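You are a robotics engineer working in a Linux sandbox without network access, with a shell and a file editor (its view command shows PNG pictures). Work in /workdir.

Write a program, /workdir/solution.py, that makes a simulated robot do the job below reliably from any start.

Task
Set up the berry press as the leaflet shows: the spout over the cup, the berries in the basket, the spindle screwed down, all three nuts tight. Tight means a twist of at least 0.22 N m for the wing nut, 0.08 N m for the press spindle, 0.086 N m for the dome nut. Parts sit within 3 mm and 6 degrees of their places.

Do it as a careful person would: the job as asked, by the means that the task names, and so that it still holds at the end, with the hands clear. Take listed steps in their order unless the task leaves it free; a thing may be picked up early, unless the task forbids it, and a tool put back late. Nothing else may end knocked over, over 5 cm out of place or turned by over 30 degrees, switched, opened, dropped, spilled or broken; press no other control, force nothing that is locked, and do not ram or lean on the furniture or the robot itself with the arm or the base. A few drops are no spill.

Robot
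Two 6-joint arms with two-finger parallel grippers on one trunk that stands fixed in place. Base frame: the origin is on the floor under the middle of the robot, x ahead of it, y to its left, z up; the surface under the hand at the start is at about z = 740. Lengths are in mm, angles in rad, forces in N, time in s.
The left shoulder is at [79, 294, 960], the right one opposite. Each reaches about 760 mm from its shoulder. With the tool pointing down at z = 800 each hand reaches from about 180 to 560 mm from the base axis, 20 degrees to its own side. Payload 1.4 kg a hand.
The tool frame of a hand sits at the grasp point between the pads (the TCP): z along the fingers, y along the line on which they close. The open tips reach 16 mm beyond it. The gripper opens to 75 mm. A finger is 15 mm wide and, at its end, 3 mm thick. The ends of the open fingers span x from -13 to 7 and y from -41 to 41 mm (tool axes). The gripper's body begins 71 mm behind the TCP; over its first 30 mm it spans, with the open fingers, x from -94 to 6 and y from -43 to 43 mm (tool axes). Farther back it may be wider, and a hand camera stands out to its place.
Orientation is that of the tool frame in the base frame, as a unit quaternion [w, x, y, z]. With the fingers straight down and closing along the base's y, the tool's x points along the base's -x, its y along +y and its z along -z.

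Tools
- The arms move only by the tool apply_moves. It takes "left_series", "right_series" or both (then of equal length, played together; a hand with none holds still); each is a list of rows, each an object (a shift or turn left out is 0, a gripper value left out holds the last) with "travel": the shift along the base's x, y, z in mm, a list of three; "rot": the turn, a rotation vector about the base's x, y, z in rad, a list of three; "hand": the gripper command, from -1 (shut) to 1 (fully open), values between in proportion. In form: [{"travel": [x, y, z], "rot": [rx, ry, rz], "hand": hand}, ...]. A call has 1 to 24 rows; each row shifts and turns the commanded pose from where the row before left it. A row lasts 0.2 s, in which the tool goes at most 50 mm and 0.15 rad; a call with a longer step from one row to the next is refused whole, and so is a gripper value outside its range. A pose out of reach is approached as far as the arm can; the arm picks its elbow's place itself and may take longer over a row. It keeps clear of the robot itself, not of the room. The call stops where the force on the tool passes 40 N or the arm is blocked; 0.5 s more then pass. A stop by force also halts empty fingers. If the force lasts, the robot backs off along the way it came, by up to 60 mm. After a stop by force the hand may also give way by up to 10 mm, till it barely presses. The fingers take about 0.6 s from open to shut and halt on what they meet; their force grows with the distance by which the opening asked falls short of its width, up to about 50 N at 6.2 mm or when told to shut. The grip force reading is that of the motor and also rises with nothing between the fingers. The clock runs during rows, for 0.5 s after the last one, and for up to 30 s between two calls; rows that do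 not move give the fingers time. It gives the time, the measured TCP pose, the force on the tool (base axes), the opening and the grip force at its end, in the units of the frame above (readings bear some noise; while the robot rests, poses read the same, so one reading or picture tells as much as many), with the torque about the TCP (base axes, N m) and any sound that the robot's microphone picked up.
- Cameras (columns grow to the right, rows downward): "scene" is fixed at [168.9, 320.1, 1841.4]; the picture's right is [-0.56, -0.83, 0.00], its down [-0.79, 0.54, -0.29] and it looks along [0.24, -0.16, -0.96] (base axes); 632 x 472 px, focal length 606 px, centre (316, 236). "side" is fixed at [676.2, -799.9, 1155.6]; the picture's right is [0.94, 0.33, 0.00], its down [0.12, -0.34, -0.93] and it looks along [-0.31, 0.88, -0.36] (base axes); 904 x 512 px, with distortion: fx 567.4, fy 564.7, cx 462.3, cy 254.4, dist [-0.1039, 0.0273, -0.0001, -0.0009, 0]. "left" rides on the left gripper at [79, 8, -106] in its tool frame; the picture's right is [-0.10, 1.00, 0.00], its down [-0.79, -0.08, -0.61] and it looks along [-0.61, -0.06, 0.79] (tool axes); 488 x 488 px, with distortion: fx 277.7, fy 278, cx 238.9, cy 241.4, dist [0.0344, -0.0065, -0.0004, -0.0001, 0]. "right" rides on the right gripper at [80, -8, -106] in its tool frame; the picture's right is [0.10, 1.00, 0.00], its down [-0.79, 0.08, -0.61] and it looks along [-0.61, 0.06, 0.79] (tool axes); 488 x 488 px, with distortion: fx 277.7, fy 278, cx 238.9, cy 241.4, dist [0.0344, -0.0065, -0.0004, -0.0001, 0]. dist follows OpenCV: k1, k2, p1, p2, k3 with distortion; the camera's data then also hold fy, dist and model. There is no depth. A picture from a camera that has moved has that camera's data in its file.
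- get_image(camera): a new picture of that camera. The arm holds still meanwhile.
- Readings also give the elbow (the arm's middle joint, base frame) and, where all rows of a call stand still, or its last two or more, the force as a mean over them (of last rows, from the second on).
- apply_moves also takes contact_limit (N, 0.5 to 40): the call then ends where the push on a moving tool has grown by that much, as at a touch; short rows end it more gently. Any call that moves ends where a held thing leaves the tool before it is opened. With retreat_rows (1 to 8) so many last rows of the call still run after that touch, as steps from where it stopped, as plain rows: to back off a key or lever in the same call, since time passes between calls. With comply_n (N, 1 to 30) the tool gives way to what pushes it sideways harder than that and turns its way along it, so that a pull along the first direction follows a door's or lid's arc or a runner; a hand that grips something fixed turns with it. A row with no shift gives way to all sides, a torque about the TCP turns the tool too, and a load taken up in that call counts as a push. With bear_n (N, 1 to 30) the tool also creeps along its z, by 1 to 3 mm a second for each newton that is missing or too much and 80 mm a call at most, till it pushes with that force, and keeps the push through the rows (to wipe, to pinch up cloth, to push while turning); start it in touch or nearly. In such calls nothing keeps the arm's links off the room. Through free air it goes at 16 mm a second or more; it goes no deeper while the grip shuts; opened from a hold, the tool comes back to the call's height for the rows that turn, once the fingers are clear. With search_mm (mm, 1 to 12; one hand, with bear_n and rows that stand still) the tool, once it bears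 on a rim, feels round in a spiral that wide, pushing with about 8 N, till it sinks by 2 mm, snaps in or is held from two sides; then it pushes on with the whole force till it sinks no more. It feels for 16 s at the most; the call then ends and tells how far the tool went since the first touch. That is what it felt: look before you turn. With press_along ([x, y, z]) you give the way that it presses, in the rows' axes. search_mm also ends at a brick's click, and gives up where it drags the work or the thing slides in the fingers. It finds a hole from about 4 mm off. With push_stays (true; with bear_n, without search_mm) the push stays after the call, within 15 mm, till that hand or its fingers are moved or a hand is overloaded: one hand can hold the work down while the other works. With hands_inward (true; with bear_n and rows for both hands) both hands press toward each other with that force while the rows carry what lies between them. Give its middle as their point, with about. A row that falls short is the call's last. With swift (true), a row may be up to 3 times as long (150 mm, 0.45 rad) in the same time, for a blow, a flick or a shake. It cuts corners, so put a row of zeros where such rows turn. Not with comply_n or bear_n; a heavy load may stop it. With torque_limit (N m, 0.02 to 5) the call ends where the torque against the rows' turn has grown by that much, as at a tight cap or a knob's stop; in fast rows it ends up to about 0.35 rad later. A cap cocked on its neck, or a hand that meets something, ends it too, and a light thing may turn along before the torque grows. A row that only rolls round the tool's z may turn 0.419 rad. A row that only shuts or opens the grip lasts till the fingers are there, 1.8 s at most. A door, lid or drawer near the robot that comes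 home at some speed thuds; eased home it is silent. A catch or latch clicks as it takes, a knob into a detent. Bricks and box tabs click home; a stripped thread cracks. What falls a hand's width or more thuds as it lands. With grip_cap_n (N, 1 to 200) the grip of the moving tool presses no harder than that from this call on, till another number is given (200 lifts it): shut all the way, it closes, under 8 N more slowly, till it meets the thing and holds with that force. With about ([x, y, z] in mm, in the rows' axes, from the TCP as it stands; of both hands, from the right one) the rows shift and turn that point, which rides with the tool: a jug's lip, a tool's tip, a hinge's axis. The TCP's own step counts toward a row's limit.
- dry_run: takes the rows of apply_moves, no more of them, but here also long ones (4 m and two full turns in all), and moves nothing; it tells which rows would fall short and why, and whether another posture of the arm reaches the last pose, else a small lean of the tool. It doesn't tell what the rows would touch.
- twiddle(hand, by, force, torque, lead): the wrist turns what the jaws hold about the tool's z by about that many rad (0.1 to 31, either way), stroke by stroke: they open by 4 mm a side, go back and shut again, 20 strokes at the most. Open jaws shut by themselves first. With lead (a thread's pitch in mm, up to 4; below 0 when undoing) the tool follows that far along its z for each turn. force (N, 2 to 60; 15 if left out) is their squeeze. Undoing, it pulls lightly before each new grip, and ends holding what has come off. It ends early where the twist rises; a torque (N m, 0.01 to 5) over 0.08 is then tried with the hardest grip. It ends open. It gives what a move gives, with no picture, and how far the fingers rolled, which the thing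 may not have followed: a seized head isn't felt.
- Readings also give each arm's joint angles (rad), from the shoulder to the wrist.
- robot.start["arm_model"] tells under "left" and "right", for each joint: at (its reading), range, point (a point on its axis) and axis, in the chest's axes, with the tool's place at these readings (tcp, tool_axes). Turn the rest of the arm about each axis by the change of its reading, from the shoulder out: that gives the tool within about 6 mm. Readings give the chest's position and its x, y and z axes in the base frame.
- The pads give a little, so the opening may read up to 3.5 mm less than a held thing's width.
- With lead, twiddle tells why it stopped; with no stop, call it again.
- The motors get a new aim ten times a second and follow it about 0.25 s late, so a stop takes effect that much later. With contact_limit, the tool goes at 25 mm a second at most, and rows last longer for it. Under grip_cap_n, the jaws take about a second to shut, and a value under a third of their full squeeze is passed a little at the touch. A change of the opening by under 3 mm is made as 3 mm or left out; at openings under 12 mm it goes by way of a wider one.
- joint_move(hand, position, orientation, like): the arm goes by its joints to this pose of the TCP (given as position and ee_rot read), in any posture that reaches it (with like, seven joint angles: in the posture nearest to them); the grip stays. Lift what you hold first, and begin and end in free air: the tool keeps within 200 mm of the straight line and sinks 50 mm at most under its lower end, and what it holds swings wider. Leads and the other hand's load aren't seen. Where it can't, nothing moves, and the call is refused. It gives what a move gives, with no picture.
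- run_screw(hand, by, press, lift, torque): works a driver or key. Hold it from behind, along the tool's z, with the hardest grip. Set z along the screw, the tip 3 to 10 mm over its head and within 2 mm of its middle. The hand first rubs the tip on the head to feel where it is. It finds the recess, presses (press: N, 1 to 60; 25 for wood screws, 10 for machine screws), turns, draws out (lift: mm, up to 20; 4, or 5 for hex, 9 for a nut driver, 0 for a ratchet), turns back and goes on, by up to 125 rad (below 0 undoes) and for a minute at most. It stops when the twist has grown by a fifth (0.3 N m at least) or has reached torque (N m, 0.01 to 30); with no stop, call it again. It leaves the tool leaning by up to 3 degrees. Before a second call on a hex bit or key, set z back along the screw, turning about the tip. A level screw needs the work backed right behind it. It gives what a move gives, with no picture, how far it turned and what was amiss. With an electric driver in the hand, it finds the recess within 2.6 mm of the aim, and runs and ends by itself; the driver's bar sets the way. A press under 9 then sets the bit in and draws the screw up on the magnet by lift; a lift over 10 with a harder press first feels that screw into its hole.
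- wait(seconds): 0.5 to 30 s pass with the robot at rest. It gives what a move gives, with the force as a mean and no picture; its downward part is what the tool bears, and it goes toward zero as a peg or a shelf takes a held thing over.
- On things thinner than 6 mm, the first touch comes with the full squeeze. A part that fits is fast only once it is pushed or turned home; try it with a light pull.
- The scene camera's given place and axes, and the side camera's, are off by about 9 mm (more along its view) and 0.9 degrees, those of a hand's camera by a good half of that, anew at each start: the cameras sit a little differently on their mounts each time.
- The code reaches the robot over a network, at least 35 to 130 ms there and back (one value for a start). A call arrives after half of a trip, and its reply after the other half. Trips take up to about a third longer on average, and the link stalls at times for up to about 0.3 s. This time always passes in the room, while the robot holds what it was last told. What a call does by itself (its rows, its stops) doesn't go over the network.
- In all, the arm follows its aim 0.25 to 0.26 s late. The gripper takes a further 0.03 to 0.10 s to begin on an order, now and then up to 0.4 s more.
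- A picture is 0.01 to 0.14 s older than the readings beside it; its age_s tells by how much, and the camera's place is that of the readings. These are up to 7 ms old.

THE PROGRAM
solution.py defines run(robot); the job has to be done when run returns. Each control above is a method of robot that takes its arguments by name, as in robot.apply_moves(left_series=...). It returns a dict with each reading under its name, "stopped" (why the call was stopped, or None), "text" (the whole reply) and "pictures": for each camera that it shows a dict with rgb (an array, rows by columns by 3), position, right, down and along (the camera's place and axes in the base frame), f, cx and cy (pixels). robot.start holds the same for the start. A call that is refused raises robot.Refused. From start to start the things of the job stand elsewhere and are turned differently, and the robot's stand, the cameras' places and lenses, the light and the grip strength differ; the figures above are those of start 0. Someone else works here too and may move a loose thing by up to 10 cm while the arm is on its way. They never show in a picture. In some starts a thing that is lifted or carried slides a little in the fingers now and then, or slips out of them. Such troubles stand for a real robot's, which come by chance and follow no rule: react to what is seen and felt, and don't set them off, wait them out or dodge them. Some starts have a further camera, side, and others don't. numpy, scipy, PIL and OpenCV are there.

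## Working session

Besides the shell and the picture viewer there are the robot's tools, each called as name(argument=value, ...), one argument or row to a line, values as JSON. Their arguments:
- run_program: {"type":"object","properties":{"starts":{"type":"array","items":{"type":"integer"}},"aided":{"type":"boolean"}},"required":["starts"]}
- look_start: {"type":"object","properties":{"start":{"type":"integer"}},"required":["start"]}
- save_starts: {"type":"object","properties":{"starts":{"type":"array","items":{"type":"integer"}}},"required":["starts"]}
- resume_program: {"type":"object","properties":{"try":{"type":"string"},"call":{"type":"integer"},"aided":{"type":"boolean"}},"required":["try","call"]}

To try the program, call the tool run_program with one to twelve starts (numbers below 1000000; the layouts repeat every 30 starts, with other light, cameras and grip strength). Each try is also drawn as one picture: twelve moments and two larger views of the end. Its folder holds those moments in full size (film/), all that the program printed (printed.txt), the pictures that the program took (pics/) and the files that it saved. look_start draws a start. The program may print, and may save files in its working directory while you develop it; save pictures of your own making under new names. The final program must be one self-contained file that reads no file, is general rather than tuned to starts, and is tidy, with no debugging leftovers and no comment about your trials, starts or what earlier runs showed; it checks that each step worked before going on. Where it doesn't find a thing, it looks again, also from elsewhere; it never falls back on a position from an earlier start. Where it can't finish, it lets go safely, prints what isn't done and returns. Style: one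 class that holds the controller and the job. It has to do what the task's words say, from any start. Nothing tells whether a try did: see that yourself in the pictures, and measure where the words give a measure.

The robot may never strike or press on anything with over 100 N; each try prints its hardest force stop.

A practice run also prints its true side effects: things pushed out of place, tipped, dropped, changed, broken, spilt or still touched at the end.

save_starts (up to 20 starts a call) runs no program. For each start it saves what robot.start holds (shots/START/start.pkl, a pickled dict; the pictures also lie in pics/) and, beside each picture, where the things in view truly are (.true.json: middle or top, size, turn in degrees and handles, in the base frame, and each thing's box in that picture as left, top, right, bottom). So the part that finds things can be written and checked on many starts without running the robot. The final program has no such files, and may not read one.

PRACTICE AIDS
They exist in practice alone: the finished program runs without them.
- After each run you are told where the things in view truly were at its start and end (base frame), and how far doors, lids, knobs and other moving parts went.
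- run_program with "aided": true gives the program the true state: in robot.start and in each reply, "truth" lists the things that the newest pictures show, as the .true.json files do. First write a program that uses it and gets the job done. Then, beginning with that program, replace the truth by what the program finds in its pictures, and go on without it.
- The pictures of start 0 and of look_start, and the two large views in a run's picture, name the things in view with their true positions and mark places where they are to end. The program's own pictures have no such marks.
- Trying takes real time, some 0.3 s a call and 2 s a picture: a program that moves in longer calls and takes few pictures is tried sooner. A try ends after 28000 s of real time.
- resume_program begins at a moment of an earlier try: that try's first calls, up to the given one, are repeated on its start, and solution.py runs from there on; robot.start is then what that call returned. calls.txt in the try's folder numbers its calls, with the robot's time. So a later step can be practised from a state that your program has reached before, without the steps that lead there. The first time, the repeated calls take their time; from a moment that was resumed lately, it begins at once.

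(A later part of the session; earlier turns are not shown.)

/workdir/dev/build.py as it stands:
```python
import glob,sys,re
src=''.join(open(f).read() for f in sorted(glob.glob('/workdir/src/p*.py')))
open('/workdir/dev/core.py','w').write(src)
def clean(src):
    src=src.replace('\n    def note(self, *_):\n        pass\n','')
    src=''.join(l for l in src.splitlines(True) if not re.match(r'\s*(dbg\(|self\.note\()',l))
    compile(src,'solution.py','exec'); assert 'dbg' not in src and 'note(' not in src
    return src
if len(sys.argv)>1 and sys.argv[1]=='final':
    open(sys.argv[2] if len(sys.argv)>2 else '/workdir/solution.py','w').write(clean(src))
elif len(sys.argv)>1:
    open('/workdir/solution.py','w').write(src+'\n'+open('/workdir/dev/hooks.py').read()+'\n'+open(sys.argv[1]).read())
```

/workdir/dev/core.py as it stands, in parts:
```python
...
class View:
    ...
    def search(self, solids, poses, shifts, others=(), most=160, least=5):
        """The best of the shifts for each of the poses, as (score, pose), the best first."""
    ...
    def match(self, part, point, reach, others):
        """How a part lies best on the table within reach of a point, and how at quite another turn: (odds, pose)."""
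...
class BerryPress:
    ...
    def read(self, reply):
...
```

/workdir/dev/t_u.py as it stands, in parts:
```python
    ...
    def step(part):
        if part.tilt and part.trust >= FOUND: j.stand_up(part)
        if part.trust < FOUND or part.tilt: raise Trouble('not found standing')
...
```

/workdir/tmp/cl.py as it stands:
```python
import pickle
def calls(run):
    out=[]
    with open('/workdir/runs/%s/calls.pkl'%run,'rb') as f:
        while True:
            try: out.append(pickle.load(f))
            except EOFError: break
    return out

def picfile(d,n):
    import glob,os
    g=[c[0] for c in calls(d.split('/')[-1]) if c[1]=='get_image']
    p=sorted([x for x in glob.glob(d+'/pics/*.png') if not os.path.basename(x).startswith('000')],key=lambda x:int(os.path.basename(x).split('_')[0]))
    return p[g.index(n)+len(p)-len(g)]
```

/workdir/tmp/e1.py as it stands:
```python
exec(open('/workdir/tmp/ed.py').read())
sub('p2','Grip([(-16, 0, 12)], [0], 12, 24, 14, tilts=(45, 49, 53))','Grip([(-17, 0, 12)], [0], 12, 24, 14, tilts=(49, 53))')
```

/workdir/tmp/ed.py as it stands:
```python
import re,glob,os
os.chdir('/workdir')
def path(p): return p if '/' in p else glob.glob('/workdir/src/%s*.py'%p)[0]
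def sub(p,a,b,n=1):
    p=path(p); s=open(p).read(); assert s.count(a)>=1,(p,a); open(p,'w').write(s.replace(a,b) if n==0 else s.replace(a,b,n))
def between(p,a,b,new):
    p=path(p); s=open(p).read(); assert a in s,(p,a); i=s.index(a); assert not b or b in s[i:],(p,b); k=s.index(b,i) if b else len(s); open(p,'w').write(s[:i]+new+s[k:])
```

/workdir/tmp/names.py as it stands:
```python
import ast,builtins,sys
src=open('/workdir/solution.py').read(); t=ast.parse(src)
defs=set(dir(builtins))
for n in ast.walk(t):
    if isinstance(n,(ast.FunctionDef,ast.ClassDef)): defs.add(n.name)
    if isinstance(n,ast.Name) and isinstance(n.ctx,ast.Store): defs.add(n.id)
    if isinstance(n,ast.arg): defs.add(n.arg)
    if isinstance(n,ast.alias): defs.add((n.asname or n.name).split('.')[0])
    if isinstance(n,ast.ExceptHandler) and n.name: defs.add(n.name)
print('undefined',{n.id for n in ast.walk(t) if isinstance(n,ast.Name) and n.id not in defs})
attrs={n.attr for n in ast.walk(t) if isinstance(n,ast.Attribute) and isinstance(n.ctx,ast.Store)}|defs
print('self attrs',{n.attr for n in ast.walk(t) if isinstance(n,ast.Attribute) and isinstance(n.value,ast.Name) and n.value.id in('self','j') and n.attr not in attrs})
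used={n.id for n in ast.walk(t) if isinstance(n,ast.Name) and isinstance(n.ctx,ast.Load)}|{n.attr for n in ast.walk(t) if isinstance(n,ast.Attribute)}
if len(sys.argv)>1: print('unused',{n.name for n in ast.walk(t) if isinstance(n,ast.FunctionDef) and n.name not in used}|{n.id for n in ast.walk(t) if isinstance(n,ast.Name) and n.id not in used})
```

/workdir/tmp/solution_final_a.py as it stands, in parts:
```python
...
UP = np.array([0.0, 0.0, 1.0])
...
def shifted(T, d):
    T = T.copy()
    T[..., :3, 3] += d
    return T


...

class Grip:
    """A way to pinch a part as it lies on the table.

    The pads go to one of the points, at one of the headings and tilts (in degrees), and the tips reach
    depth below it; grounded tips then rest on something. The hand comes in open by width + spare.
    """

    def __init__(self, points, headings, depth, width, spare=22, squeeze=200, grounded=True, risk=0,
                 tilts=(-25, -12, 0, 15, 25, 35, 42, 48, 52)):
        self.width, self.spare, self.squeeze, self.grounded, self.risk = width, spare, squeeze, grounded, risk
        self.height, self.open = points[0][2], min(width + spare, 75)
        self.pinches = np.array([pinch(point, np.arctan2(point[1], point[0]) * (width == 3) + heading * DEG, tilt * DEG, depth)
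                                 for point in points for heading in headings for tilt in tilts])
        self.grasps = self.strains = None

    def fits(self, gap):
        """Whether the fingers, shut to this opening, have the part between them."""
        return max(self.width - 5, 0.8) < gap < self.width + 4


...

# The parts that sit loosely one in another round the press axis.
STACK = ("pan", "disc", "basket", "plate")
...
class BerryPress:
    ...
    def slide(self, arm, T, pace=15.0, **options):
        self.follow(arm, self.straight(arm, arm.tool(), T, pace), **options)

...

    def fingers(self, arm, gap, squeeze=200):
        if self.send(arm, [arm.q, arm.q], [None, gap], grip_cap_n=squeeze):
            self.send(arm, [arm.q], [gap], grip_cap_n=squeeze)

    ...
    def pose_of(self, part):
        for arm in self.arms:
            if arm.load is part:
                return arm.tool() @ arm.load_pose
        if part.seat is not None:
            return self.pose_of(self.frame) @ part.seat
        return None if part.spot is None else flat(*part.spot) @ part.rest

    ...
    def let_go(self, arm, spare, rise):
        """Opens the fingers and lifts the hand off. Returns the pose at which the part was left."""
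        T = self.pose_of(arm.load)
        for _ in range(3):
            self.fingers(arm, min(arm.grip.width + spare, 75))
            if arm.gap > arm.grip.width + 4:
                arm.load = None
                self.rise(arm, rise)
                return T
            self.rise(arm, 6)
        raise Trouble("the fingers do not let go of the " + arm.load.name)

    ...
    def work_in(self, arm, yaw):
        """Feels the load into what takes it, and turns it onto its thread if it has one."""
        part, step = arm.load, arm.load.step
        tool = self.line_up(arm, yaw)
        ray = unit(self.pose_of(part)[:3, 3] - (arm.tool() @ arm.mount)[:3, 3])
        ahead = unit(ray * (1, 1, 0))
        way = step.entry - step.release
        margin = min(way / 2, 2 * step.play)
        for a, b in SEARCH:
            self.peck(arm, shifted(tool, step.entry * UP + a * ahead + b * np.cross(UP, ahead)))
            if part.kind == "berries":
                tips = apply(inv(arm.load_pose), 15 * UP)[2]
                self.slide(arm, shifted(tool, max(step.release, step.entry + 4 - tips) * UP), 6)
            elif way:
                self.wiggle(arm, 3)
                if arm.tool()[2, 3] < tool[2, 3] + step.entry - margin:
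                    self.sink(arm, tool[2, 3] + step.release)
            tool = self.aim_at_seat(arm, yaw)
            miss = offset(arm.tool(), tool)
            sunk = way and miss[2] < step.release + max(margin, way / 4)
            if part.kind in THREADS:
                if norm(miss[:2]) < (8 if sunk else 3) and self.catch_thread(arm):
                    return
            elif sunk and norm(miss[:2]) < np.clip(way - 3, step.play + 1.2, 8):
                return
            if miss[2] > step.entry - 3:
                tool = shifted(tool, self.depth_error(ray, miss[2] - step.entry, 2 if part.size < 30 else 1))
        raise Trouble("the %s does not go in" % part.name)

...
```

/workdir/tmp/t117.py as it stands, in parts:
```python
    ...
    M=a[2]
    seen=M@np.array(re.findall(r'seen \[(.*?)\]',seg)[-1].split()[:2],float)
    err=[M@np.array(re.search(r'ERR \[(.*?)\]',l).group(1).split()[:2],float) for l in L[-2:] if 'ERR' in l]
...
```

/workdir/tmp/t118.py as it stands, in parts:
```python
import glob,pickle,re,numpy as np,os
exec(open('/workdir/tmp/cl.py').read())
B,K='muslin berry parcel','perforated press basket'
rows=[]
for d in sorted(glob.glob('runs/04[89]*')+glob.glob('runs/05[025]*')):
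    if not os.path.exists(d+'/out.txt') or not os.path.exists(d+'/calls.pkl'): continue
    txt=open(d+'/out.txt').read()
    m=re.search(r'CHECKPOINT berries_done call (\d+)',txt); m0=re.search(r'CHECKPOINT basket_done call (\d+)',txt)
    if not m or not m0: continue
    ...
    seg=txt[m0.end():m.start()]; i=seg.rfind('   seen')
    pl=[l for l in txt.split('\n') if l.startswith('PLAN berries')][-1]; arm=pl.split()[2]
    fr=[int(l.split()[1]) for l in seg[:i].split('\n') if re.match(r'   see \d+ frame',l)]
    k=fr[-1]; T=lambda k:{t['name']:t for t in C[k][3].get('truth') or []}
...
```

resume_program(
  try="052_start129",
  call=109,
  aided=true,
)

```text
start 129: the program ran to its end; ended at 258 s after 5 calls; force stops 0; side effects: bp basket is still touched; picture: runs/067_start129/film.png
truly, at the start (base frame, mm): berry press frame middle [485.0, 87.0, 830.0], turned 174.0 degrees; enamel juice cup middle [349.0, 381.0, 757.0], turned -53.0 degrees; spouted juice pan middle [499.0, 321.0, 750.0], turned 27.0 degrees; grooved drain disc middle [315.0, 181.0, 745.0], turned -18.0 degrees; perforated press basket middle [347.0, 484.0, 774.0], turned -12.0 degrees; muslin berry parcel middle [505.0, 504.0, 761.0], turned -88.0 degrees; pressing plate middle [717.0, -59.0, 756.0], turned -99.0 degrees; press yoke middle [588.0, -315.0, 750.0], turned 59.0 degrees; cross handle middle [460.0, -289.0, 745.0], turned -5.0 degrees; wing nut middle [350.0, -60.0, 750.0], turned -79.0 degrees; wing nut middle [354.0, -251.0, 750.0], turned 165.0 degrees; press spindle middle [400.0, -99.0, 751.0], turned 159.0 degrees; dome nut middle [350.0, -169.0, 750.0], turned -107.0 degrees; spindle holder middle [495.0, -110.0, 753.0], turned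 -90.0 degrees
truly, at the end (base frame, mm): berry press frame middle [485.0, 87.0, 830.0], turned 174.0 degrees; enamel juice cup middle [489.0, 146.0, 769.0], turned -103.0 degrees; spouted juice pan middle [482.0, 70.0, 802.0], turned 176.0 degrees; perforated press basket middle [479.0, 54.0, 830.0], turned -47.0 degrees; muslin berry parcel middle [481.0, 57.0, 827.0], turned -154.0 degrees; pressing plate middle [717.0, -59.0, 756.0], turned -99.0 degrees; press yoke middle [588.0, -315.0, 750.0], turned 59.0 degrees; cross handle middle [460.0, -289.0, 745.0], turned -5.0 degrees; wing nut middle [350.0, -60.0, 750.0], turned -79.0 degrees; wing nut middle [354.0, -251.0, 750.0], turned 165.0 degrees; press spindle middle [400.0, -99.0, 751.0], turned 159.0 degrees; dome nut middle [350.0, -169.0, 750.0], turned -107.0 degrees; spindle holder middle [495.0, -110.0, 753.0], turned -90.0 degrees; leaflet middle [735.0, 215.0, 873.0], turned -92.0 degrees
held [ 1. -1. 36.] -155.0 1 [48.0, 47.0, 42.0] [479.0, 54.0, 830.0]
(0, 0, -4) [477.1, 55.3, 880.6] 45.5
moved [ 0.  0. 31.] -155.0 1 [48.0, 47.0, 42.0] [479.0, 54.0, 830.0]
48.6 [477.5, 55.4, 880.2] None
after [ 2.  3. -3.] -154.0 0 [48.0, 47.0, 42.0] [479.0, 54.0, 830.0]
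```

resume_program(
  try="052_start129",
  call=109,
  aided=true,
)

```text
start 129: the program ran to its end; ended at 253 s after 5 calls; force stops 0; side effects: none; picture: runs/068_start129/film.png
truly, at the start (base frame, mm): berry press frame middle [485.0, 87.0, 830.0], turned 174.0 degrees; enamel juice cup middle [349.0, 381.0, 757.0], turned -53.0 degrees; spouted juice pan middle [499.0, 321.0, 750.0], turned 27.0 degrees; grooved drain disc middle [315.0, 181.0, 745.0], turned -18.0 degrees; perforated press basket middle [347.0, 484.0, 774.0], turned -12.0 degrees; muslin berry parcel middle [505.0, 504.0, 761.0], turned -88.0 degrees; pressing plate middle [717.0, -59.0, 756.0], turned -99.0 degrees; press yoke middle [588.0, -315.0, 750.0], turned 59.0 degrees; cross handle middle [460.0, -289.0, 745.0], turned -5.0 degrees; wing nut middle [350.0, -60.0, 750.0], turned -79.0 degrees; wing nut middle [354.0, -251.0, 750.0], turned 165.0 degrees; press spindle middle [400.0, -99.0, 751.0], turned 159.0 degrees; dome nut middle [350.0, -169.0, 750.0], turned -107.0 degrees; spindle holder middle [495.0, -110.0, 753.0], turned -90.0 degrees
truly, at the end (base frame, mm): berry press frame middle [485.0, 87.0, 830.0], turned 174.0 degrees; enamel juice cup middle [489.0, 146.0, 769.0], turned -103.0 degrees; spouted juice pan middle [482.0, 70.0, 802.0], turned 176.0 degrees; perforated press basket middle [479.0, 54.0, 830.0], turned -49.0 degrees; muslin berry parcel middle [478.0, 57.0, 827.0], turned -150.0 degrees; pressing plate middle [717.0, -59.0, 756.0], turned -99.0 degrees; press yoke middle [588.0, -315.0, 750.0], turned 59.0 degrees; cross handle middle [460.0, -289.0, 745.0], turned -5.0 degrees; wing nut middle [350.0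, -60.0, 750.0], turned -79.0 degrees; wing nut middle [354.0, -251.0, 750.0], turned 165.0 degrees; press spindle middle [400.0, -99.0, 751.0], turned 159.0 degrees; dome nut middle [350.0, -169.0, 750.0], turned -107.0 degrees; spindle holder middle [495.0, -110.0, 753.0], turned -90.0 degrees; leaflet middle [735.0, 215.0, 873.0], turned -92.0 degrees
held [ 1. -1. 36.] -155.0 1 [48.0, 47.0, 42.0] [479.0, 54.0, 830.0]
(0, 0, 9) [474.7, 56.5, 885.9] 45.5
moved [-3.  1. 36.] -155.0 1 [48.0, 47.0, 42.0] [479.0, 54.0, 830.0]
55.3 [475.1, 56.3, 886.5] None
after [-1.  3. -3.] -150.0 0 [48.0, 47.0, 42.0] [479.0, 54.0, 830.0]
```

resume_program(
  try="052_start129",
  call=109,
  aided=true,
)

```text
start 129: the program ran to its end; ended at 254 s after 5 calls; force stops 0; side effects: none; picture: runs/069_start129/film.png
truly, at the start (base frame, mm): berry press frame middle [485.0, 87.0, 830.0], turned 174.0 degrees; enamel juice cup middle [349.0, 381.0, 757.0], turned -53.0 degrees; spouted juice pan middle [499.0, 321.0, 750.0], turned 27.0 degrees; grooved drain disc middle [315.0, 181.0, 745.0], turned -18.0 degrees; perforated press basket middle [347.0, 484.0, 774.0], turned -12.0 degrees; muslin berry parcel middle [505.0, 504.0, 761.0], turned -88.0 degrees; pressing plate middle [717.0, -59.0, 756.0], turned -99.0 degrees; press yoke middle [588.0, -315.0, 750.0], turned 59.0 degrees; cross handle middle [460.0, -289.0, 745.0], turned -5.0 degrees; wing nut middle [350.0, -60.0, 750.0], turned -79.0 degrees; wing nut middle [354.0, -251.0, 750.0], turned 165.0 degrees; press spindle middle [400.0, -99.0, 751.0], turned 159.0 degrees; dome nut middle [350.0, -169.0, 750.0], turned -107.0 degrees; spindle holder middle [495.0, -110.0, 753.0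], turned -90.0 degrees
truly, at the end (base frame, mm): berry press frame middle [485.0, 87.0, 830.0], turned 174.0 degrees; enamel juice cup middle [489.0, 146.0, 769.0], turned -103.0 degrees; spouted juice pan middle [482.0, 69.0, 802.0], turned 176.0 degrees; perforated press basket middle [482.0, 53.0, 830.0], turned -48.0 degrees; muslin berry parcel middle [485.0, 54.0, 827.0], turned -163.0 degrees; pressing plate middle [717.0, -59.0, 756.0], turned -99.0 degrees; press yoke middle [588.0, -315.0, 750.0], turned 59.0 degrees; cross handle middle [460.0, -289.0, 745.0], turned -5.0 degrees; wing nut middle [350.0, -60.0, 750.0], turned -79.0 degrees; wing nut middle [354.0, -251.0, 750.0], turned 165.0 degrees; press spindle middle [400.0, -99.0, 751.0], turned 159.0 degrees; dome nut middle [350.0, -169.0, 750.0], turned -107.0 degrees; spindle holder middle [495.0, -110.0, 753.0], turned -90.0 degrees; leaflet middle [735.0, 215.0, 873.0], turned -92.0 degrees
held [ 1. -1. 36.] -155.0 1 [48.0, 47.0, 42.0] [479.0, 54.0, 830.0]
(5, -4, 0) [480.9, 51.8, 892.0] 45.5
moved [ 4. -2. 43.] -155.0 1 [48.0, 47.0, 42.0] [480.0, 53.0, 830.0]
55.3 [481.6, 53.2, 892.2] None
after [ 3.  1. -3.] -163.0 0 [48.0, 47.0, 42.0] [482.0, 53.0, 830.0]
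```

```bash
cd /workdir && cp tmp/solution_final_a.py solution.py; for r in 066 067 068 069; do echo == $r; cat runs/${r}_start129/printed.txt; done
```

```text
== 066
held [ 1. -1. 36.] -155.0 1 [48.0, 47.0, 42.0] [479.0, 54.0, 830.0]
(-4, -5, 0) [474.3, 52.7, 882.7] 45.5
moved [-2. -2. 33.] -155.0 1 [48.0, 47.0, 42.0] [479.0, 54.0, 830.0]
55.3 [475.4, 53.8, 882.9] None
after [-2.  1. -3.] -156.0 0 [48.0, 47.0, 42.0] [479.0, 53.0, 830.0]
== 067
held [ 1. -1. 36.] -155.0 1 [48.0, 47.0, 42.0] [479.0, 54.0, 830.0]
(0, 0, -4) [477.1, 55.3, 880.6] 45.5
moved [ 0.  0. 31.] -155.0 1 [48.0, 47.0, 42.0] [479.0, 54.0, 830.0]
48.6 [477.5, 55.4, 880.2] None
after [ 2.  3. -3.] -154.0 0 [48.0, 47.0, 42.0] [479.0, 54.0, 830.0]
== 068
held [ 1. -1. 36.] -155.0 1 [48.0, 47.0, 42.0] [479.0, 54.0, 830.0]
(0, 0, 9) [474.7, 56.5, 885.9] 45.5
moved [-3.  1. 36.] -155.0 1 [48.0, 47.0, 42.0] [479.0, 54.0, 830.0]
55.3 [475.1, 56.3, 886.5] None
after [-1.  3. -3.] -150.0 0 [48.0, 47.0, 42.0] [479.0, 54.0, 830.0]
== 069
held [ 1. -1. 36.] -155.0 1 [48.0, 47.0, 42.0] [479.0, 54.0, 830.0]
(5, -4, 0) [480.9, 51.8, 892.0] 45.5
moved [ 4. -2. 43.] -155.0 1 [48.0, 47.0, 42.0] [480.0, 53.0, 830.0]
55.3 [481.6, 53.2, 892.2] None
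after [ 3.  1. -3.] -163.0 0 [48.0, 47.0, 42.0] [482.0, 53.0, 830.0]
```

```bash
cd /workdir && cat > tmp/scr.py <<'EOF'
import os, pickle, glob, numpy as np
def run(robot):
    st=int(os.getcwd().split('start')[-1])
    n=int(os.path.basename(os.getcwd())[:3])-70
    def show(tag):
        t={t['name']:t for t in robot.get_image(camera='left')['truth']}
        b,K_=t['muslin berry parcel'],t['perforated press basket']
        print(tag,np.subtract(b['centre'],K_['centre']),b['yaw'],b['tilt'],b['size'], K_['centre'])
        return b['centre'][2]-K_['centre'][2]
    show('held'); gap=robot.start['left_finger_gap']
    for add in [(-0.3,0.0,0.3,0.6,1.0,1.6,2.5,10),(0.4,10),(1.2,10)][n%3]:
        x=robot.apply_moves(left_series=[{'hand':(gap+add)/37.5-1},{},{}],grip_cap_n=5)
        print(add,x['left_finger_gap'],x['left_grasp_force'],x['left_position'],x['stopped'])
        if show('after')<0: break
EOF
cp tmp/scr.py solution.py
```

```text
(no output)
```

resume_program(
  try="052_start129",
  call=109,
  aided=true,
)

```text
start 129: the program ran to its end; ended at 260 s after 15 calls; force stops 0; side effects: none; picture: runs/070_start129/film.png
truly, at the start (base frame, mm): berry press frame middle [485.0, 87.0, 830.0], turned 174.0 degrees; enamel juice cup middle [349.0, 381.0, 757.0], turned -53.0 degrees; spouted juice pan middle [499.0, 321.0, 750.0], turned 27.0 degrees; grooved drain disc middle [315.0, 181.0, 745.0], turned -18.0 degrees; perforated press basket middle [347.0, 484.0, 774.0], turned -12.0 degrees; muslin berry parcel middle [505.0, 504.0, 761.0], turned -88.0 degrees; pressing plate middle [717.0, -59.0, 756.0], turned -99.0 degrees; press yoke middle [588.0, -315.0, 750.0], turned 59.0 degrees; cross handle middle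 [460.0, -289.0, 745.0], turned -5.0 degrees; wing nut middle [350.0, -60.0, 750.0], turned -79.0 degrees; wing nut middle [354.0, -251.0, 750.0], turned 165.0 degrees; press spindle middle [400.0, -99.0, 751.0], turned 159.0 degrees; dome nut middle [350.0, -169.0, 750.0], turned -107.0 degrees; spindle holder middle [495.0, -110.0, 753.0], turned -90.0 degrees
truly, at the end (base frame, mm): berry press frame middle [485.0, 87.0, 830.0], turned 174.0 degrees; enamel juice cup middle [489.0, 146.0, 769.0], turned -103.0 degrees; spouted juice pan middle [482.0, 70.0, 802.0], turned 176.0 degrees; perforated press basket middle [479.0, 54.0, 830.0], turned -48.0 degrees; muslin berry parcel middle [480.0, 54.0, 827.0], turned -156.0 degrees; pressing plate middle [717.0, -59.0, 756.0], turned -99.0 degrees; press yoke middle [588.0, -315.0, 750.0], turned 59.0 degrees; cross handle middle [460.0, -289.0, 745.0], turned -5.0 degrees; wing nut middle [350.0, -60.0, 750.0], turned -79.0 degrees; wing nut middle [354.0, -251.0, 750.0], turned 165.0 degrees; press spindle middle [400.0, -99.0, 751.0], turned 159.0 degrees; dome nut middle [350.0, -169.0, 750.0], turned -107.0 degrees; spindle holder middle [495.0, -110.0, 753.0], turned -90.0 degrees; leaflet middle [735.0, 215.0, 873.0], turned -92.0 degrees
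held [ 1. -1. 36.] -155.0 1 [48.0, 47.0, 42.0] [479.0, 54.0, 830.0]
-0.3 45.5 4.8 [477.5, 55.6, 885.1] None
after [ 0.  0. 36.] -155.0 1 [48.0, 47.0, 42.0] [479.0, 54.0, 830.0]
0.0 45.5 4.0 [477.5, 55.6, 885.0] None
after [ 0.  0. 36.] -155.0 1 [48.0, 47.0, 42.0] [479.0, 54.0, 830.0]
0.3 45.5 4.3 [477.5, 55.6, 885.0] None
after [ 0.  0. 36.] -155.0 1 [48.0, 47.0, 42.0] [479.0, 54.0, 830.0]
0.6 45.5 3.7 [477.5, 55.6, 885.0] None
after [ 0.  0. 36.] -155.0 1 [48.0, 47.0, 42.0] [479.0, 54.0, 830.0]
1.0 45.5 4.7 [477.5, 55.6, 884.9] None
after [ 0.  0. 36.] -155.0 1 [48.0, 47.0, 42.0] [479.0, 54.0, 830.0]
1.6 45.5 3.6 [477.5, 55.7, 884.9] None
after [ 0.  0. 36.] -155.0 1 [48.0, 47.0, 42.0] [479.0, 54.0, 830.0]
2.5 48.3 0.0 [477.5, 55.7, 884.9] None
after [ 1.  0. -3.] -156.0 0 [48.0, 47.0, 42.0] [479.0, 54.0, 830.0]
```

resume_program(
  try="052_start129",
  call=109,
  aided=true,
)

```text
start 129: the program ran to its end; ended at 254 s after 5 calls; force stops 0; side effects: none; picture: runs/071_start129/film.png
truly, at the start (base frame, mm): berry press frame middle [485.0, 87.0, 830.0], turned 174.0 degrees; enamel juice cup middle [349.0, 381.0, 757.0], turned -53.0 degrees; spouted juice pan middle [499.0, 321.0, 750.0], turned 27.0 degrees; grooved drain disc middle [315.0, 181.0, 745.0], turned -18.0 degrees; perforated press basket middle [347.0, 484.0, 774.0], turned -12.0 degrees; muslin berry parcel middle [505.0, 504.0, 761.0], turned -88.0 degrees; pressing plate middle [717.0, -59.0, 756.0], turned -99.0 degrees; press yoke middle [588.0, -315.0, 750.0], turned 59.0 degrees; cross handle middle [460.0, -289.0, 745.0], turned -5.0 degrees; wing nut middle [350.0, -60.0, 750.0], turned -79.0 degrees; wing nut middle [354.0, -251.0, 750.0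], turned 165.0 degrees; press spindle middle [400.0, -99.0, 751.0], turned 159.0 degrees; dome nut middle [350.0, -169.0, 750.0], turned -107.0 degrees; spindle holder middle [495.0, -110.0, 753.0], turned -90.0 degrees
truly, at the end (base frame, mm): berry press frame middle [485.0, 87.0, 830.0], turned 174.0 degrees; enamel juice cup middle [489.0, 146.0, 769.0], turned -103.0 degrees; spouted juice pan middle [482.0, 70.0, 802.0], turned 176.0 degrees; perforated press basket middle [479.0, 54.0, 830.0], turned -48.0 degrees; muslin berry parcel middle [481.0, 56.0, 827.0], turned -156.0 degrees; pressing plate middle [717.0, -59.0, 756.0], turned -99.0 degrees; press yoke middle [588.0, -315.0, 750.0], turned 59.0 degrees; cross handle middle [460.0, -289.0, 745.0], turned -5.0 degrees; wing nut middle [350.0, -60.0, 750.0], turned -79.0 degrees; wing nut middle [354.0, -251.0, 750.0], turned 165.0 degrees; press spindle middle [400.0, -99.0, 751.0], turned 159.0 degrees; dome nut middle [350.0, -169.0, 750.0], turned -107.0 degrees; spindle holder middle [495.0, -110.0, 753.0], turned -90.0 degrees; leaflet middle [735.0, 215.0, 873.0], turned -92.0 degrees
held [ 1. -1. 36.] -155.0 1 [48.0, 47.0, 42.0] [479.0, 54.0, 830.0]
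0.4 45.5 4.8 [477.5, 55.6, 885.1] None
after [ 0.  0. 36.] -155.0 1 [48.0, 47.0, 42.0] [479.0, 54.0, 830.0]
10 55.3 0.0 [477.6, 55.6, 885.0] None
after [ 2.  2. -3.] -156.0 0 [48.0, 47.0, 42.0] [479.0, 54.0, 830.0]
```

```bash
cd /workdir && cp tmp/solution_final_a.py solution.py
```

```text
(no output)
```

```bash
cd /workdir && cat > tmp/scr.py <<'EOF'
import os, pickle, glob, numpy as np
def run(robot):
    st=int(os.getcwd().split('start')[-1])
    n=int(os.path.basename(os.getcwd())[:3])-72
    def show(tag):
        t={t['name']:t for t in robot.get_image(camera='left')['truth']}
        b,K_=t['muslin berry parcel'],t['perforated press basket']
        print(tag,np.subtract(b['centre'],K_['centre']),b['yaw'],b['tilt'],b['size'], K_['centre'])
        return b['centre'][2]-K_['centre'][2]
    gap=robot.start['left_finger_gap']
    robot.wait(seconds=[0.5,0.55,1.5,5][n%4]); show('held')
    for add in (2.5,10):
        x=robot.apply_moves(left_series=[{'hand':(gap+add)/37.5-1},{},{}],grip_cap_n=5)
        print(add,x['left_finger_gap'],x['left_grasp_force'],x['left_position'],x['stopped'],x['time_s'])
        if show('after')<0: break
EOF
cp tmp/scr.py solution.py
```

```text
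(no output)
```

resume_program(
  try="052_start129",
  call=109,
  aided=true,
)

```text
start 129: the program ran to its end; ended at 253 s after 4 calls; force stops 0; side effects: none; picture: runs/072_start129/film.png
truly, at the start (base frame, mm): berry press frame middle [485.0, 87.0, 830.0], turned 174.0 degrees; enamel juice cup middle [349.0, 381.0, 757.0], turned -53.0 degrees; spouted juice pan middle [499.0, 321.0, 750.0], turned 27.0 degrees; grooved drain disc middle [315.0, 181.0, 745.0], turned -18.0 degrees; perforated press basket middle [347.0, 484.0, 774.0], turned -12.0 degrees; muslin berry parcel middle [505.0, 504.0, 761.0], turned -88.0 degrees; pressing plate middle [717.0, -59.0, 756.0], turned -99.0 degrees; press yoke middle [588.0, -315.0, 750.0], turned 59.0 degrees; cross handle middle [460.0, -289.0, 745.0], turned -5.0 degrees; wing nut middle [350.0, -60.0, 750.0], turned -79.0 degrees; wing nut middle [354.0, -251.0, 750.0], turned 165.0 degrees; press spindle middle [400.0, -99.0, 751.0], turned 159.0 degrees; dome nut middle [350.0, -169.0, 750.0], turned -107.0 degrees; spindle holder middle [495.0, -110.0, 753.0], turned -90.0 degrees
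truly, at the end (base frame, mm): berry press frame middle [485.0, 87.0, 830.0], turned 174.0 degrees; enamel juice cup middle [489.0, 146.0, 769.0], turned -103.0 degrees; spouted juice pan middle [482.0, 70.0, 802.0], turned 176.0 degrees; perforated press basket middle [479.0, 54.0, 830.0], turned -48.0 degrees; muslin berry parcel middle [480.0, 55.0, 827.0], turned -156.0 degrees; pressing plate middle [717.0, -59.0, 756.0], turned -99.0 degrees; press yoke middle [588.0, -315.0, 750.0], turned 59.0 degrees; cross handle middle [460.0, -289.0, 745.0], turned -5.0 degrees; wing nut middle [350.0, -60.0, 750.0], turned -79.0 degrees; wing nut middle [354.0, -251.0, 750.0], turned 165.0 degrees; press spindle middle [400.0, -99.0, 751.0], turned 159.0 degrees; dome nut middle [350.0, -169.0, 750.0], turned -107.0 degrees; spindle holder middle [495.0, -110.0, 753.0], turned -90.0 degrees; leaflet middle [735.0, 215.0, 873.0], turned -92.0 degrees
held [ 0.  0. 36.] -155.0 1 [48.0, 47.0, 42.0] [479.0, 54.0, 830.0]
2.5 48.3 0.0 [477.5, 55.6, 885.1] None 253.3
after [ 1.  1. -3.] -156.0 0 [48.0, 47.0, 42.0] [479.0, 54.0, 830.0]
```

resume_program(
  try="052_start129",
  call=109,
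  aided=true,
)

```text
start 129: the program ran to its end; ended at 254 s after 4 calls; force stops 0; side effects: none; picture: runs/073_start129/film.png
truly, at the start (base frame, mm): berry press frame middle [485.0, 87.0, 830.0], turned 174.0 degrees; enamel juice cup middle [349.0, 381.0, 757.0], turned -53.0 degrees; spouted juice pan middle [499.0, 321.0, 750.0], turned 27.0 degrees; grooved drain disc middle [315.0, 181.0, 745.0], turned -18.0 degrees; perforated press basket middle [347.0, 484.0, 774.0], turned -12.0 degrees; muslin berry parcel middle [505.0, 504.0, 761.0], turned -88.0 degrees; pressing plate middle [717.0, -59.0, 756.0], turned -99.0 degrees; press yoke middle [588.0, -315.0, 750.0], turned 59.0 degrees; cross handle middle [460.0, -289.0, 745.0], turned -5.0 degrees; wing nut middle [350.0, -60.0, 750.0], turned -79.0 degrees; wing nut middle [354.0, -251.0, 750.0], turned 165.0 degrees; press spindle middle [400.0, -99.0, 751.0], turned 159.0 degrees; dome nut middle [350.0, -169.0, 750.0], turned -107.0 degrees; spindle holder middle [495.0, -110.0, 753.0], turned -90.0 degrees
truly, at the end (base frame, mm): berry press frame middle [485.0, 87.0, 830.0], turned 174.0 degrees; enamel juice cup middle [489.0, 146.0, 769.0], turned -103.0 degrees; spouted juice pan middle [482.0, 70.0, 802.0], turned 176.0 degrees; perforated press basket middle [479.0, 54.0, 830.0], turned -48.0 degrees; muslin berry parcel middle [481.0, 56.0, 827.0], turned -156.0 degrees; pressing plate middle [717.0, -59.0, 756.0], turned -99.0 degrees; press yoke middle [588.0, -315.0, 750.0], turned 59.0 degrees; cross handle middle [460.0, -289.0, 745.0], turned -5.0 degrees; wing nut middle [350.0, -60.0, 750.0], turned -79.0 degrees; wing nut middle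 [354.0, -251.0, 750.0], turned 165.0 degrees; press spindle middle [400.0, -99.0, 751.0], turned 159.0 degrees; dome nut middle [350.0, -169.0, 750.0], turned -107.0 degrees; spindle holder middle [495.0, -110.0, 753.0], turned -90.0 degrees; leaflet middle [735.0, 215.0, 873.0], turned -92.0 degrees
held [ 0.  0. 36.] -155.0 1 [48.0, 47.0, 42.0] [479.0, 54.0, 830.0]
2.5 48.3 0.0 [477.5, 55.7, 885.0] None 253.8
after [ 2.  2. -3.] -156.0 0 [48.0, 47.0, 42.0] [479.0, 54.0, 830.0]
```

resume_program(
  try="052_start129",
  call=109,
  aided=true,
)

```text
start 129: the program ran to its end; ended at 254 s after 4 calls; force stops 0; side effects: none; picture: runs/074_start129/film.png
truly, at the start (base frame, mm): berry press frame middle [485.0, 87.0, 830.0], turned 174.0 degrees; enamel juice cup middle [349.0, 381.0, 757.0], turned -53.0 degrees; spouted juice pan middle [499.0, 321.0, 750.0], turned 27.0 degrees; grooved drain disc middle [315.0, 181.0, 745.0], turned -18.0 degrees; perforated press basket middle [347.0, 484.0, 774.0], turned -12.0 degrees; muslin berry parcel middle [505.0, 504.0, 761.0], turned -88.0 degrees; pressing plate middle [717.0, -59.0, 756.0], turned -99.0 degrees; press yoke middle [588.0, -315.0, 750.0], turned 59.0 degrees; cross handle middle [460.0, -289.0, 745.0], turned -5.0 degrees; wing nut middle [350.0, -60.0, 750.0], turned -79.0 degrees; wing nut middle [354.0, -251.0, 750.0], turned 165.0 degrees; press spindle middle [400.0, -99.0, 751.0], turned 159.0 degrees; dome nut middle [350.0, -169.0, 750.0], turned -107.0 degrees; spindle holder middle [495.0, -110.0, 753.0], turned -90.0 degrees
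truly, at the end (base frame, mm): berry press frame middle [485.0, 87.0, 830.0], turned 174.0 degrees; enamel juice cup middle [489.0, 146.0, 769.0], turned -103.0 degrees; spouted juice pan middle [482.0, 70.0, 802.0], turned 176.0 degrees; perforated press basket middle [479.0, 54.0, 830.0], turned -48.0 degrees; muslin berry parcel middle [480.0, 55.0, 827.0], turned -156.0 degrees; pressing plate middle [717.0, -59.0, 756.0], turned -99.0 degrees; press yoke middle [588.0, -315.0, 750.0], turned 59.0 degrees; cross handle middle [460.0, -289.0, 745.0], turned -5.0 degrees; wing nut middle [350.0, -60.0, 750.0], turned -79.0 degrees; wing nut middle [354.0, -251.0, 750.0], turned 165.0 degrees; press spindle middle [400.0, -99.0, 751.0], turned 159.0 degrees; dome nut middle [350.0, -169.0, 750.0], turned -107.0 degrees; spindle holder middle [495.0, -110.0, 753.0], turned -90.0 degrees; leaflet middle [735.0, 215.0, 873.0], turned -92.0 degrees
held [ 0.  0. 36.] -155.0 1 [48.0, 47.0, 42.0] [479.0, 54.0, 830.0]
2.5 48.3 0.1 [477.3, 55.4, 883.6] None 253.8
after [ 1.  1. -3.] -156.0 0 [48.0, 47.0, 42.0] [479.0, 54.0, 830.0]
```

resume_program(
  try="052_start129",
  call=109,
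  aided=true,
)

```text
start 129: the program ran to its end; ended at 257 s after 4 calls; force stops 0; side effects: none; picture: runs/075_start129/film.png
truly, at the start (base frame, mm): berry press frame middle [485.0, 87.0, 830.0], turned 174.0 degrees; enamel juice cup middle [349.0, 381.0, 757.0], turned -53.0 degrees; spouted juice pan middle [499.0, 321.0, 750.0], turned 27.0 degrees; grooved drain disc middle [315.0, 181.0, 745.0], turned -18.0 degrees; perforated press basket middle [347.0, 484.0, 774.0], turned -12.0 degrees; muslin berry parcel middle [505.0, 504.0, 761.0], turned -88.0 degrees; pressing plate middle [717.0, -59.0, 756.0], turned -99.0 degrees; press yoke middle [588.0, -315.0, 750.0], turned 59.0 degrees; cross handle middle [460.0, -289.0, 745.0], turned -5.0 degrees; wing nut middle [350.0, -60.0, 750.0], turned -79.0 degrees; wing nut middle [354.0, -251.0, 750.0], turned 165.0 degrees; press spindle middle [400.0, -99.0, 751.0], turned 159.0 degrees; dome nut middle [350.0, -169.0, 750.0], turned -107.0 degrees; spindle holder middle [495.0, -110.0, 753.0], turned -90.0 degrees
truly, at the end (base frame, mm): berry press frame middle [485.0, 87.0, 830.0], turned 174.0 degrees; enamel juice cup middle [489.0, 146.0, 769.0], turned -103.0 degrees; spouted juice pan middle [482.0, 70.0, 802.0], turned 176.0 degrees; perforated press basket middle [479.0, 54.0, 830.0], turned -48.0 degrees; muslin berry parcel middle [481.0, 56.0, 827.0], turned -156.0 degrees; pressing plate middle [717.0, -59.0, 756.0], turned -99.0 degrees; press yoke middle [588.0, -315.0, 750.0], turned 59.0 degrees; cross handle middle [460.0, -289.0, 745.0], turned -5.0 degrees; wing nut middle [350.0, -60.0, 750.0], turned -79.0 degrees; wing nut middle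 [354.0, -251.0, 750.0], turned 165.0 degrees; press spindle middle [400.0, -99.0, 751.0], turned 159.0 degrees; dome nut middle [350.0, -169.0, 750.0], turned -107.0 degrees; spindle holder middle [495.0, -110.0, 753.0], turned -90.0 degrees; leaflet middle [735.0, 215.0, 873.0], turned -92.0 degrees
held [ 0.  0. 36.] -155.0 1 [48.0, 47.0, 42.0] [479.0, 54.0, 830.0]
2.5 48.3 0.1 [477.9, 55.2, 884.7] None 257.4
after [ 2.  2. -3.] -156.0 0 [48.0, 47.0, 42.0] [479.0, 54.0, 830.0]
```

```bash
cd /workdir && cp tmp/solution_final_a.py solution.py
```

```text
(no output)
```

```bash
cd /workdir; cmp solution.py tmp/solution_final_a.py && echo same; diff -r src tmp/src_ctx18b && echo srcsame
```

```text
same
srcsame
```

```bash
cd /workdir && cat > tmp/t119.py <<'EOF'
import glob,pickle,re,numpy as np,os
exec(open('/workdir/tmp/cl.py').read())
B,K='muslin berry parcel','perforated press basket'
rows=[]
for d in sorted(glob.glob('runs/04[89]*')+glob.glob('runs/05[025]*')):
    if not os.path.exists(d+'/out.txt') or not os.path.exists(d+'/calls.pkl'): continue
    txt=open(d+'/out.txt').read()
    m=re.search(r'CHECKPOINT berries_done call (\d+)',txt); m0=re.search(r'CHECKPOINT basket_done call (\d+)',txt)
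    if not m or not m0: continue
    C={c[0]:c for c in calls(d.split('/')[-1])}; n=int(m.group(1))
    seg=txt[m0.end():m.start()]; i=seg.rfind('   seen')
    pl=[l for l in txt.split('\n') if l.startswith('PLAN berries')][-1]; arm=pl.split()[2]
    fr=[int(l.split()[1]) for l in seg[:i].split('\n') if re.match(r'   see \d+ frame',l)]
    k=fr[-1]; T=lambda k:{t['name']:t for t in C[k][3].get('truth') or []}
    a=T(k)
    if B not in a or K not in a: continue
    w,x,y,zq=C[k-1][3][arm+'_ee_rot']; ty=np.array([2*(x*y-w*zq),1-2*(x*x+zq*zq)]); ty/=np.linalg.norm(ty); M=np.array([[ty[1],-ty[0]],ty])
    held=M@np.subtract(a[B]['centre'],a[K]['centre'])[:2]
    seen=M@np.array(re.findall(r'seen \[(.*?)\]',seg)[-1].split()[:2],float)
    wi=M@np.array(re.findall(r'\[(.*?)\]',[l for l in seg.split('\n') if 'work in' in l][-1])[-1].split()[:2],float)
    rows.append([*held,*seen,*wi,float(pl.split('lean')[1].split()[0])])
R=np.array(rows); np.set_printoptions(precision=2,suppress=True)
print(len(R),'held',R[:,:2].mean(0),R[:,:2].std(0),'seen',R[:,2:4].mean(0),R[:,2:4].std(0),'workin',R[:,4:6].mean(0),R[:,4:6].std(0))
for nm,P in (('seen',R[:,2:4]),('workin',R[:,4:6]),('mean',(R[:,2:4]+R[:,4:6])/2)):
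    e=R[:,:2]-P; print(nm,e.mean(0),e.std(0),[e[R[:,6]==t].mean(0) for t in (15,25,35,42)])
EOF
python3 tmp/t119.py
```

```text
46 held [-1.85 -0.45] [1.19 1.  ] seen [ 0.31 -0.59] [1.01 0.94] workin [0.92 0.04] [1.67 0.5 ]
seen [-2.16  0.14] [1.47 0.46] [array([-1.92,  0.06]), array([-2.91,  0.32]), array([-2.11,  0.34]), array([-2.09,  0.04])]
workin [-2.78 -0.49] [2.09 1.15] [array([-2.62, -0.67]), array([-3.03, -0.26]), array([-3.21, -0.38]), array([-2.87,  0.35])]
mean [-2.47 -0.17] [1.52 0.69] [array([-2.27, -0.3 ]), array([-2.97,  0.03]), array([-2.66, -0.02]), array([-2.48,  0.19])]
```

```bash
cd /workdir && cat src/p8*; head -30 src/p1*
```

```text
    # ------------------------------------------------------------ screwing

    @staticmethod
    def arc(arm, T, centre, start, end, step=0.14):
        """Readings that turn the pose T about the upright through centre, from one angle to another."""
        angles = np.linspace(start, end, int(abs(end - start) / step) + 2)[1:]
        return [arm.solve(turned(T, centre, angle * UP)) for angle in angles]

    def swing(self, arm, part, T, centre):
        """The longest run of angles, as (low, high), through which the hand at T can turn about centre."""
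        angles = np.arange(-120, 121, 5) * DEG + wrap(arm.bearing(centre) - yaw_of(T) - PI)
        tools = np.array([turned(T, centre, a * UP) for a in angles])
        able = np.minimum(arm.slack(tools), arm.slack(shifted(tools, 10 * UP))) > 0.035
        if able.any():
            able[able] = self.room(arm, arm.solve(tools[able]), part.grip.width + 20, [part], False) > 0
        runs = [run for run in np.split(np.arange(len(able)), np.flatnonzero(np.diff(able)) + 1) if able[run[0]]]
        return tuple(angles[max(runs, key=len)[[0, -1]]]) if runs else (0, 0)

    def room_to_catch(self, arm, yaw):
        """The turn nearest to yaw from which the hand can screw its load on a little."""
        T = self.pose_of(self.frame) @ self.seat_for(arm.load) @ pose(rot_z(yaw), arm.load.step.release * UP)
        low, high = self.swing(arm, arm.load, T @ inv(arm.load_pose), T[:3, 3])
        return yaw + np.clip(0, low + CATCH, high)

    def stays_put(self, arm):
        """Whether the load stays where it is under a light pull."""
        before = arm.q
        self.follow(arm, [before] * 3, force=7 * UP)
        rise, give = arm.tool()[2, 3] - arm.tool(before)[2, 3], (arm.jacobian(before)[2] ** 2 / STIFFNESS).sum()
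        dbg("   pull %.1f %.2f" % (rise, rise / give))
        stays = rise < 1.9 * give
        if stays:
            self.follow(arm, [before] * 3)
        return stays

    def catch_thread(self, arm):
        """Turns the load on a little. Returns whether it has taken on its thread."""
        self.follow(arm, self.arc(arm, arm.tool(), self.pose_of(arm.load)[:3, 3], 0, -CATCH, 0.1), force=-2.5 * UP)
        return self.stays_put(arm)

    def screwing_hold(self, part):
        """The arm and the hold that turn a part farthest in a stroke, and the angles of that stroke."""
        options, T = [], self.pose_of(part)
        for arm, lean in product(self.arms, np.array([15, 10, 20, 5, 26, 33]) * DEG):
            tool = T @ pinch(THREADS[part.kind].grip * UP, 0, lean, 3)
            low, high = self.swing(arm, part, tool, T[:3, 3])
            options.append((min(high - low, 205 * DEG) - abs(lean - 15 * DEG), arm, tool, low, high))
        return max(options, key=lambda option: option[0])[1:]

    def regrip(self, arm, part, tool):
        """Grips a part on its thread with the tool at this pose, or above or below it where the opening shows a miss.

        Returns how much higher the grip is.
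        """
        height = 0
        for _ in range(4):
            self.land(arm, shifted(tool, height * UP), tolerance=2.5)
            self.fingers(arm, 0)
            dbg("   regrip", arm.gap, height, self.robot.t)
            if part.grip.fits(arm.gap):
                return height
            height += 2.5 * np.sign(arm.gap - part.grip.width)
            self.fingers(arm, THREADS[part.kind].open)
        raise Trouble("the fingers missed the " + part.name)

    def stroke(self, arm, thread, hold, centre, start, end, push):
        """Turns the gripped part from one angle toward another. Returns the angle reached, and whether it's tight.

        The twist that the robot reads holds its joints' friction too, so it has to be well above the one asked for.
        """
        angle, firm = start, 0
        while angle > end + 0.03:
            path = self.arc(arm, hold, centre, angle, end, 0.2)
            stopped = self.send(arm, self.commands(arm, path, -push * UP), torque_limit=0.07 + 0.5 * thread.tight, swift=True)
            angle = angle + wrap(yaw_of(arm.tool()) - yaw_of(hold) - angle + PI / 2) - PI / 2 if stopped else end
            dbg("   stroke %.0f %.0f" % (angle / DEG, end / DEG), self.twist(arm), stopped and stopped[:70], arm.tool()[2, 3] - hold[2, 3])
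            if not stopped and self.twist(arm) < 0.17:
                break
            for step in range(16):
                self.follow(arm, self.arc(arm, hold, centre, angle, angle - 0.05, 0.03), force=-push * UP)
                angle -= 0.05
                dbg("      step", self.twist(arm))
                firm += self.twist(arm) > 1.3 * thread.tight + 0.13
                if firm > 3 or self.twist(arm) > thread.tight + 0.4:
                    return angle, True
                if not firm and (angle < end - 0.1 or step > 1 and self.twist(arm) < 0.13):
                    break
        return angle, False

    def screw_down(self, part):
        """Turns a part that has taken on its thread, stroke by stroke, till it is tight on its seat."""
        thread, seat = THREADS[part.kind], self.seat_for(part)
        arm, hold, low, high = self.screwing_hold(part)
        dbg("SCREW", part.name, arm.name, "lean %.0f" % (lean_of(hold) / DEG - 180), low / DEG, high / DEG)
        if part.kind == "wing":
            low = (low + high - PI) / 2
        first = part.seat
        grasp = inv(self.pose_of(part)) @ hold
        yaw, angle = 0.0, None
        for stroke in range(int((first[2, 3] - seat[2, 3] + 5) / thread.pitch * 2 * PI / np.clip(high - low, 1, PI)) + 4):
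            start = min(low + 0.15 + (yaw - low - 0.15) % PI, high) if part.kind == "wing" else high
            if angle is None:
                T = self.pose_of(self.frame) @ pose(first[:3, :3], part.seat[:3, 3])
                self.visit_press(arm, shifted(turned(T @ grasp, T[:3, 3], start * UP), 25 * UP), thread.open)
                frame = self.look_at_press(arm)[1]
            T = frame @ pose(first[:3, :3], part.seat[:3, 3])
            hold, centre = T @ grasp, T[:3, 3]
            if angle is not None:
                self.follow(arm, self.arc(arm, shifted(hold, 4 * UP), centre, angle, start, 0.35), swift=True)
            error = self.regrip(arm, part, turned(hold, centre, start * UP)) * UP
            frame, hold = shifted(frame, error), shifted(hold, error)
            angle, tight = self.stroke(arm, thread, hold, centre, start, low, 2 * (stroke < 2))
            yaw = angle
            z = max(part.seat[2, 3] - (start - angle) / (2 * PI) * thread.pitch, seat[2, 3])
            part.seat = pose(first[:3, :3] @ rot_z(yaw), (*seat[:2, 3], z))
            self.fingers(arm, thread.open)
            if arm.calls > 8:
                self.resync(arm)
            if tight:
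                self.rise(arm, 35)
                dbg("   count", z - seat[2, 3])
                if min(z - seat[2, 3], self.inspect(part, arm)[2]) < 2:
                    part.seat = pose(first[:3, :3] @ rot_z(yaw), seat[:3, 3])
                    return
                angle = None
        self.rise(arm, 35)
        part.caught = self.inspect(part, arm)[2] < part.step.release - 2
        raise Trouble("the %s does not get tight" % part.name)
"""Sets up the berry press as its leaflet shows.

Every part is found by fitting its known edges to the pictures. The same fits calibrate the
hand cameras and the arms' joint readings, and steer each part onto its seat. The frame is
drawn within reach first, and parts that no hand can take straight to it are handed on by
way of the table. Lengths are in mm, angles in rad; poses are 4 x 4 matrices.
"""
from collections import namedtuple
from copy import copy
from functools import partial
from itertools import product

import cv2
import numpy as np
from numpy.linalg import inv, norm
from scipy.spatial import ConvexHull

PI = np.pi
DEG = PI / 180
UP = np.array([0.0, 0.0, 1.0])
DOWN = np.diag([-1.0, 1.0, -1.0])
TABLE = 740.0
TABLE_HALF = np.array([320.0, 600.0])
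STAND = np.array([169.0, 438.0, 854.0])
WOOD = (0.235, -0.41)


# ---------------------------------------------------------------- poses

def rot_x(a):
```

```bash
cd /workdir && python3 - <<'EOF'
exec(open('tmp/ed.py').read())
sub('p7','''        """Opens the fingers and lifts the hand off. Returns the pose at which the part was left."""
        T = self.pose_of(arm.load)
''','''        """Opens the fingers, a gentle grip by a little first, and lifts the hand off. Returns the pose at which the part was left."""
        T = self.pose_of(arm.load)
        if arm.grip.squeeze < FULL:
            self.fingers(arm, arm.gap + 3, arm.grip.squeeze)
''')
sub('p7','''                self.slide(arm, shifted(tool, max(step.release, step.entry + 4 - tips) * UP), 6)''',
'''                self.slide(arm, shifted(tool, max(step.release, step.entry + 4 - tips) * UP + BULGE * ahead), 6)''')
sub('p5','def fingers(self, arm, gap, squeeze=200):','def fingers(self, arm, gap, squeeze=FULL):')
sub('p2','spare=22, squeeze=200,','spare=22, squeeze=FULL,')
sub('p2','''class Grip:
''','''# The cap on the grip's force that leaves it its full squeeze.
FULL = 200


class Grip:
''')
sub('p2','''# The parts that sit loosely one in another''','''# The lumpy outline of the berry parcel makes it seem this much farther from a hand's camera than it is.
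BULGE = 2.0

# The parts that sit loosely one in another''')
EOF
grep -n "200" src/*.py | head; python3 dev/build.py final && diff tmp/solution_final_a.py solution.py; python3 tmp/names.py unused; awk '{ if (length($0)>135) print FILENAME": "FNR": "length($0) }' solution.py | head; cp solution.py tmp/solution_final_b.py; cp -r src tmp/src_ctx19a
```

```text
src/p2_models.py:102:FULL = 200
src/p6_plan.py:36:        choices = np.array(list(product(range(0, 50, 3), range(0, 200, 15))))
src/p6_plan.py:108:            there = norm(offset(arm.tool(), goal) * (1, 1, 1, 200, 200, 200)) < 22
src/p6_plan.py:191:        grid = np.array([(x, y) for x in range(200, 640, 30) for y in range(-480, 481, 30)], float)
344a345,348
> # The cap on the grip's force that leaves it its full squeeze.
> FULL = 200
> 
> 
352c356
<     def __init__(self, points, headings, depth, width, spare=22, squeeze=200, grounded=True, risk=0,
---
>     def __init__(self, points, headings, depth, width, spare=22, squeeze=FULL, grounded=True, risk=0,
419a424,426
> # The lumpy outline of the berry parcel makes it seem this much farther from a hand's camera than it is.
> BULGE = 2.0
> 
1097c1104
<     def fingers(self, arm, gap, squeeze=200):
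---
>     def fingers(self, arm, gap, squeeze=FULL):
1592c1599
<         """Opens the fingers and lifts the hand off. Returns the pose at which the part was left."""
---
>         """Opens the fingers, a gentle grip by a little first, and lifts the hand off. Returns the pose at which the part was left."""
1593a1601,1602
>         if arm.grip.squeeze < FULL:
>             self.fingers(arm, arm.gap + 3, arm.grip.squeeze)
1776c1785
<                 self.slide(arm, shifted(tool, max(step.release, step.entry + 4 - tips) * UP), 6)
---
>                 self.slide(arm, shifted(tool, max(step.release, step.entry + 4 - tips) * UP + BULGE * ahead), 6)
undefined set()
self attrs set()
unused {'__init__', '_'}
solution.py: 704: 137
solution.py: 721: 137
solution.py: 937: 137
solution.py: 1501: 137
solution.py: 2099: 136
```

```bash
cd /workdir && python3 - <<'EOF'
exec(open('tmp/ed.py').read())
sub('p7','''        """Opens the fingers, a gentle grip by a little first, and lifts the hand off. Returns the pose at which the part was left."""
''','''        """Opens the fingers and lifts the hand off. Returns the pose at which the part was left.

        A gentle grip first opens only a little, lest the part be flicked aside.
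        """
''')
EOF
python3 dev/build.py final && cp solution.py tmp/solution_final_b.py && rm -rf tmp/src_ctx19a && cp -r src tmp/src_ctx19a && python3 -c "import ast;ast.parse(open('solution.py').read())" && sed -n 1596,1614p solution.py
```

```text
            arm.load_pose = inv(tool) @ T

    def let_go(self, arm, spare, rise):
        """Opens the fingers and lifts the hand off. Returns the pose at which the part was left.

        A gentle grip first opens only a little, lest the part be flicked aside.
        """
        T = self.pose_of(arm.load)
        if arm.grip.squeeze < FULL:
            self.fingers(arm, arm.gap + 3, arm.grip.squeeze)
        for _ in range(3):
            self.fingers(arm, min(arm.grip.width + spare, 75))
            if arm.gap > arm.grip.width + 4:
                arm.load = None
                self.rise(arm, rise)
                return T
            self.rise(arm, 6)
        raise Trouble("the fingers do not let go of the " + arm.load.name)
```

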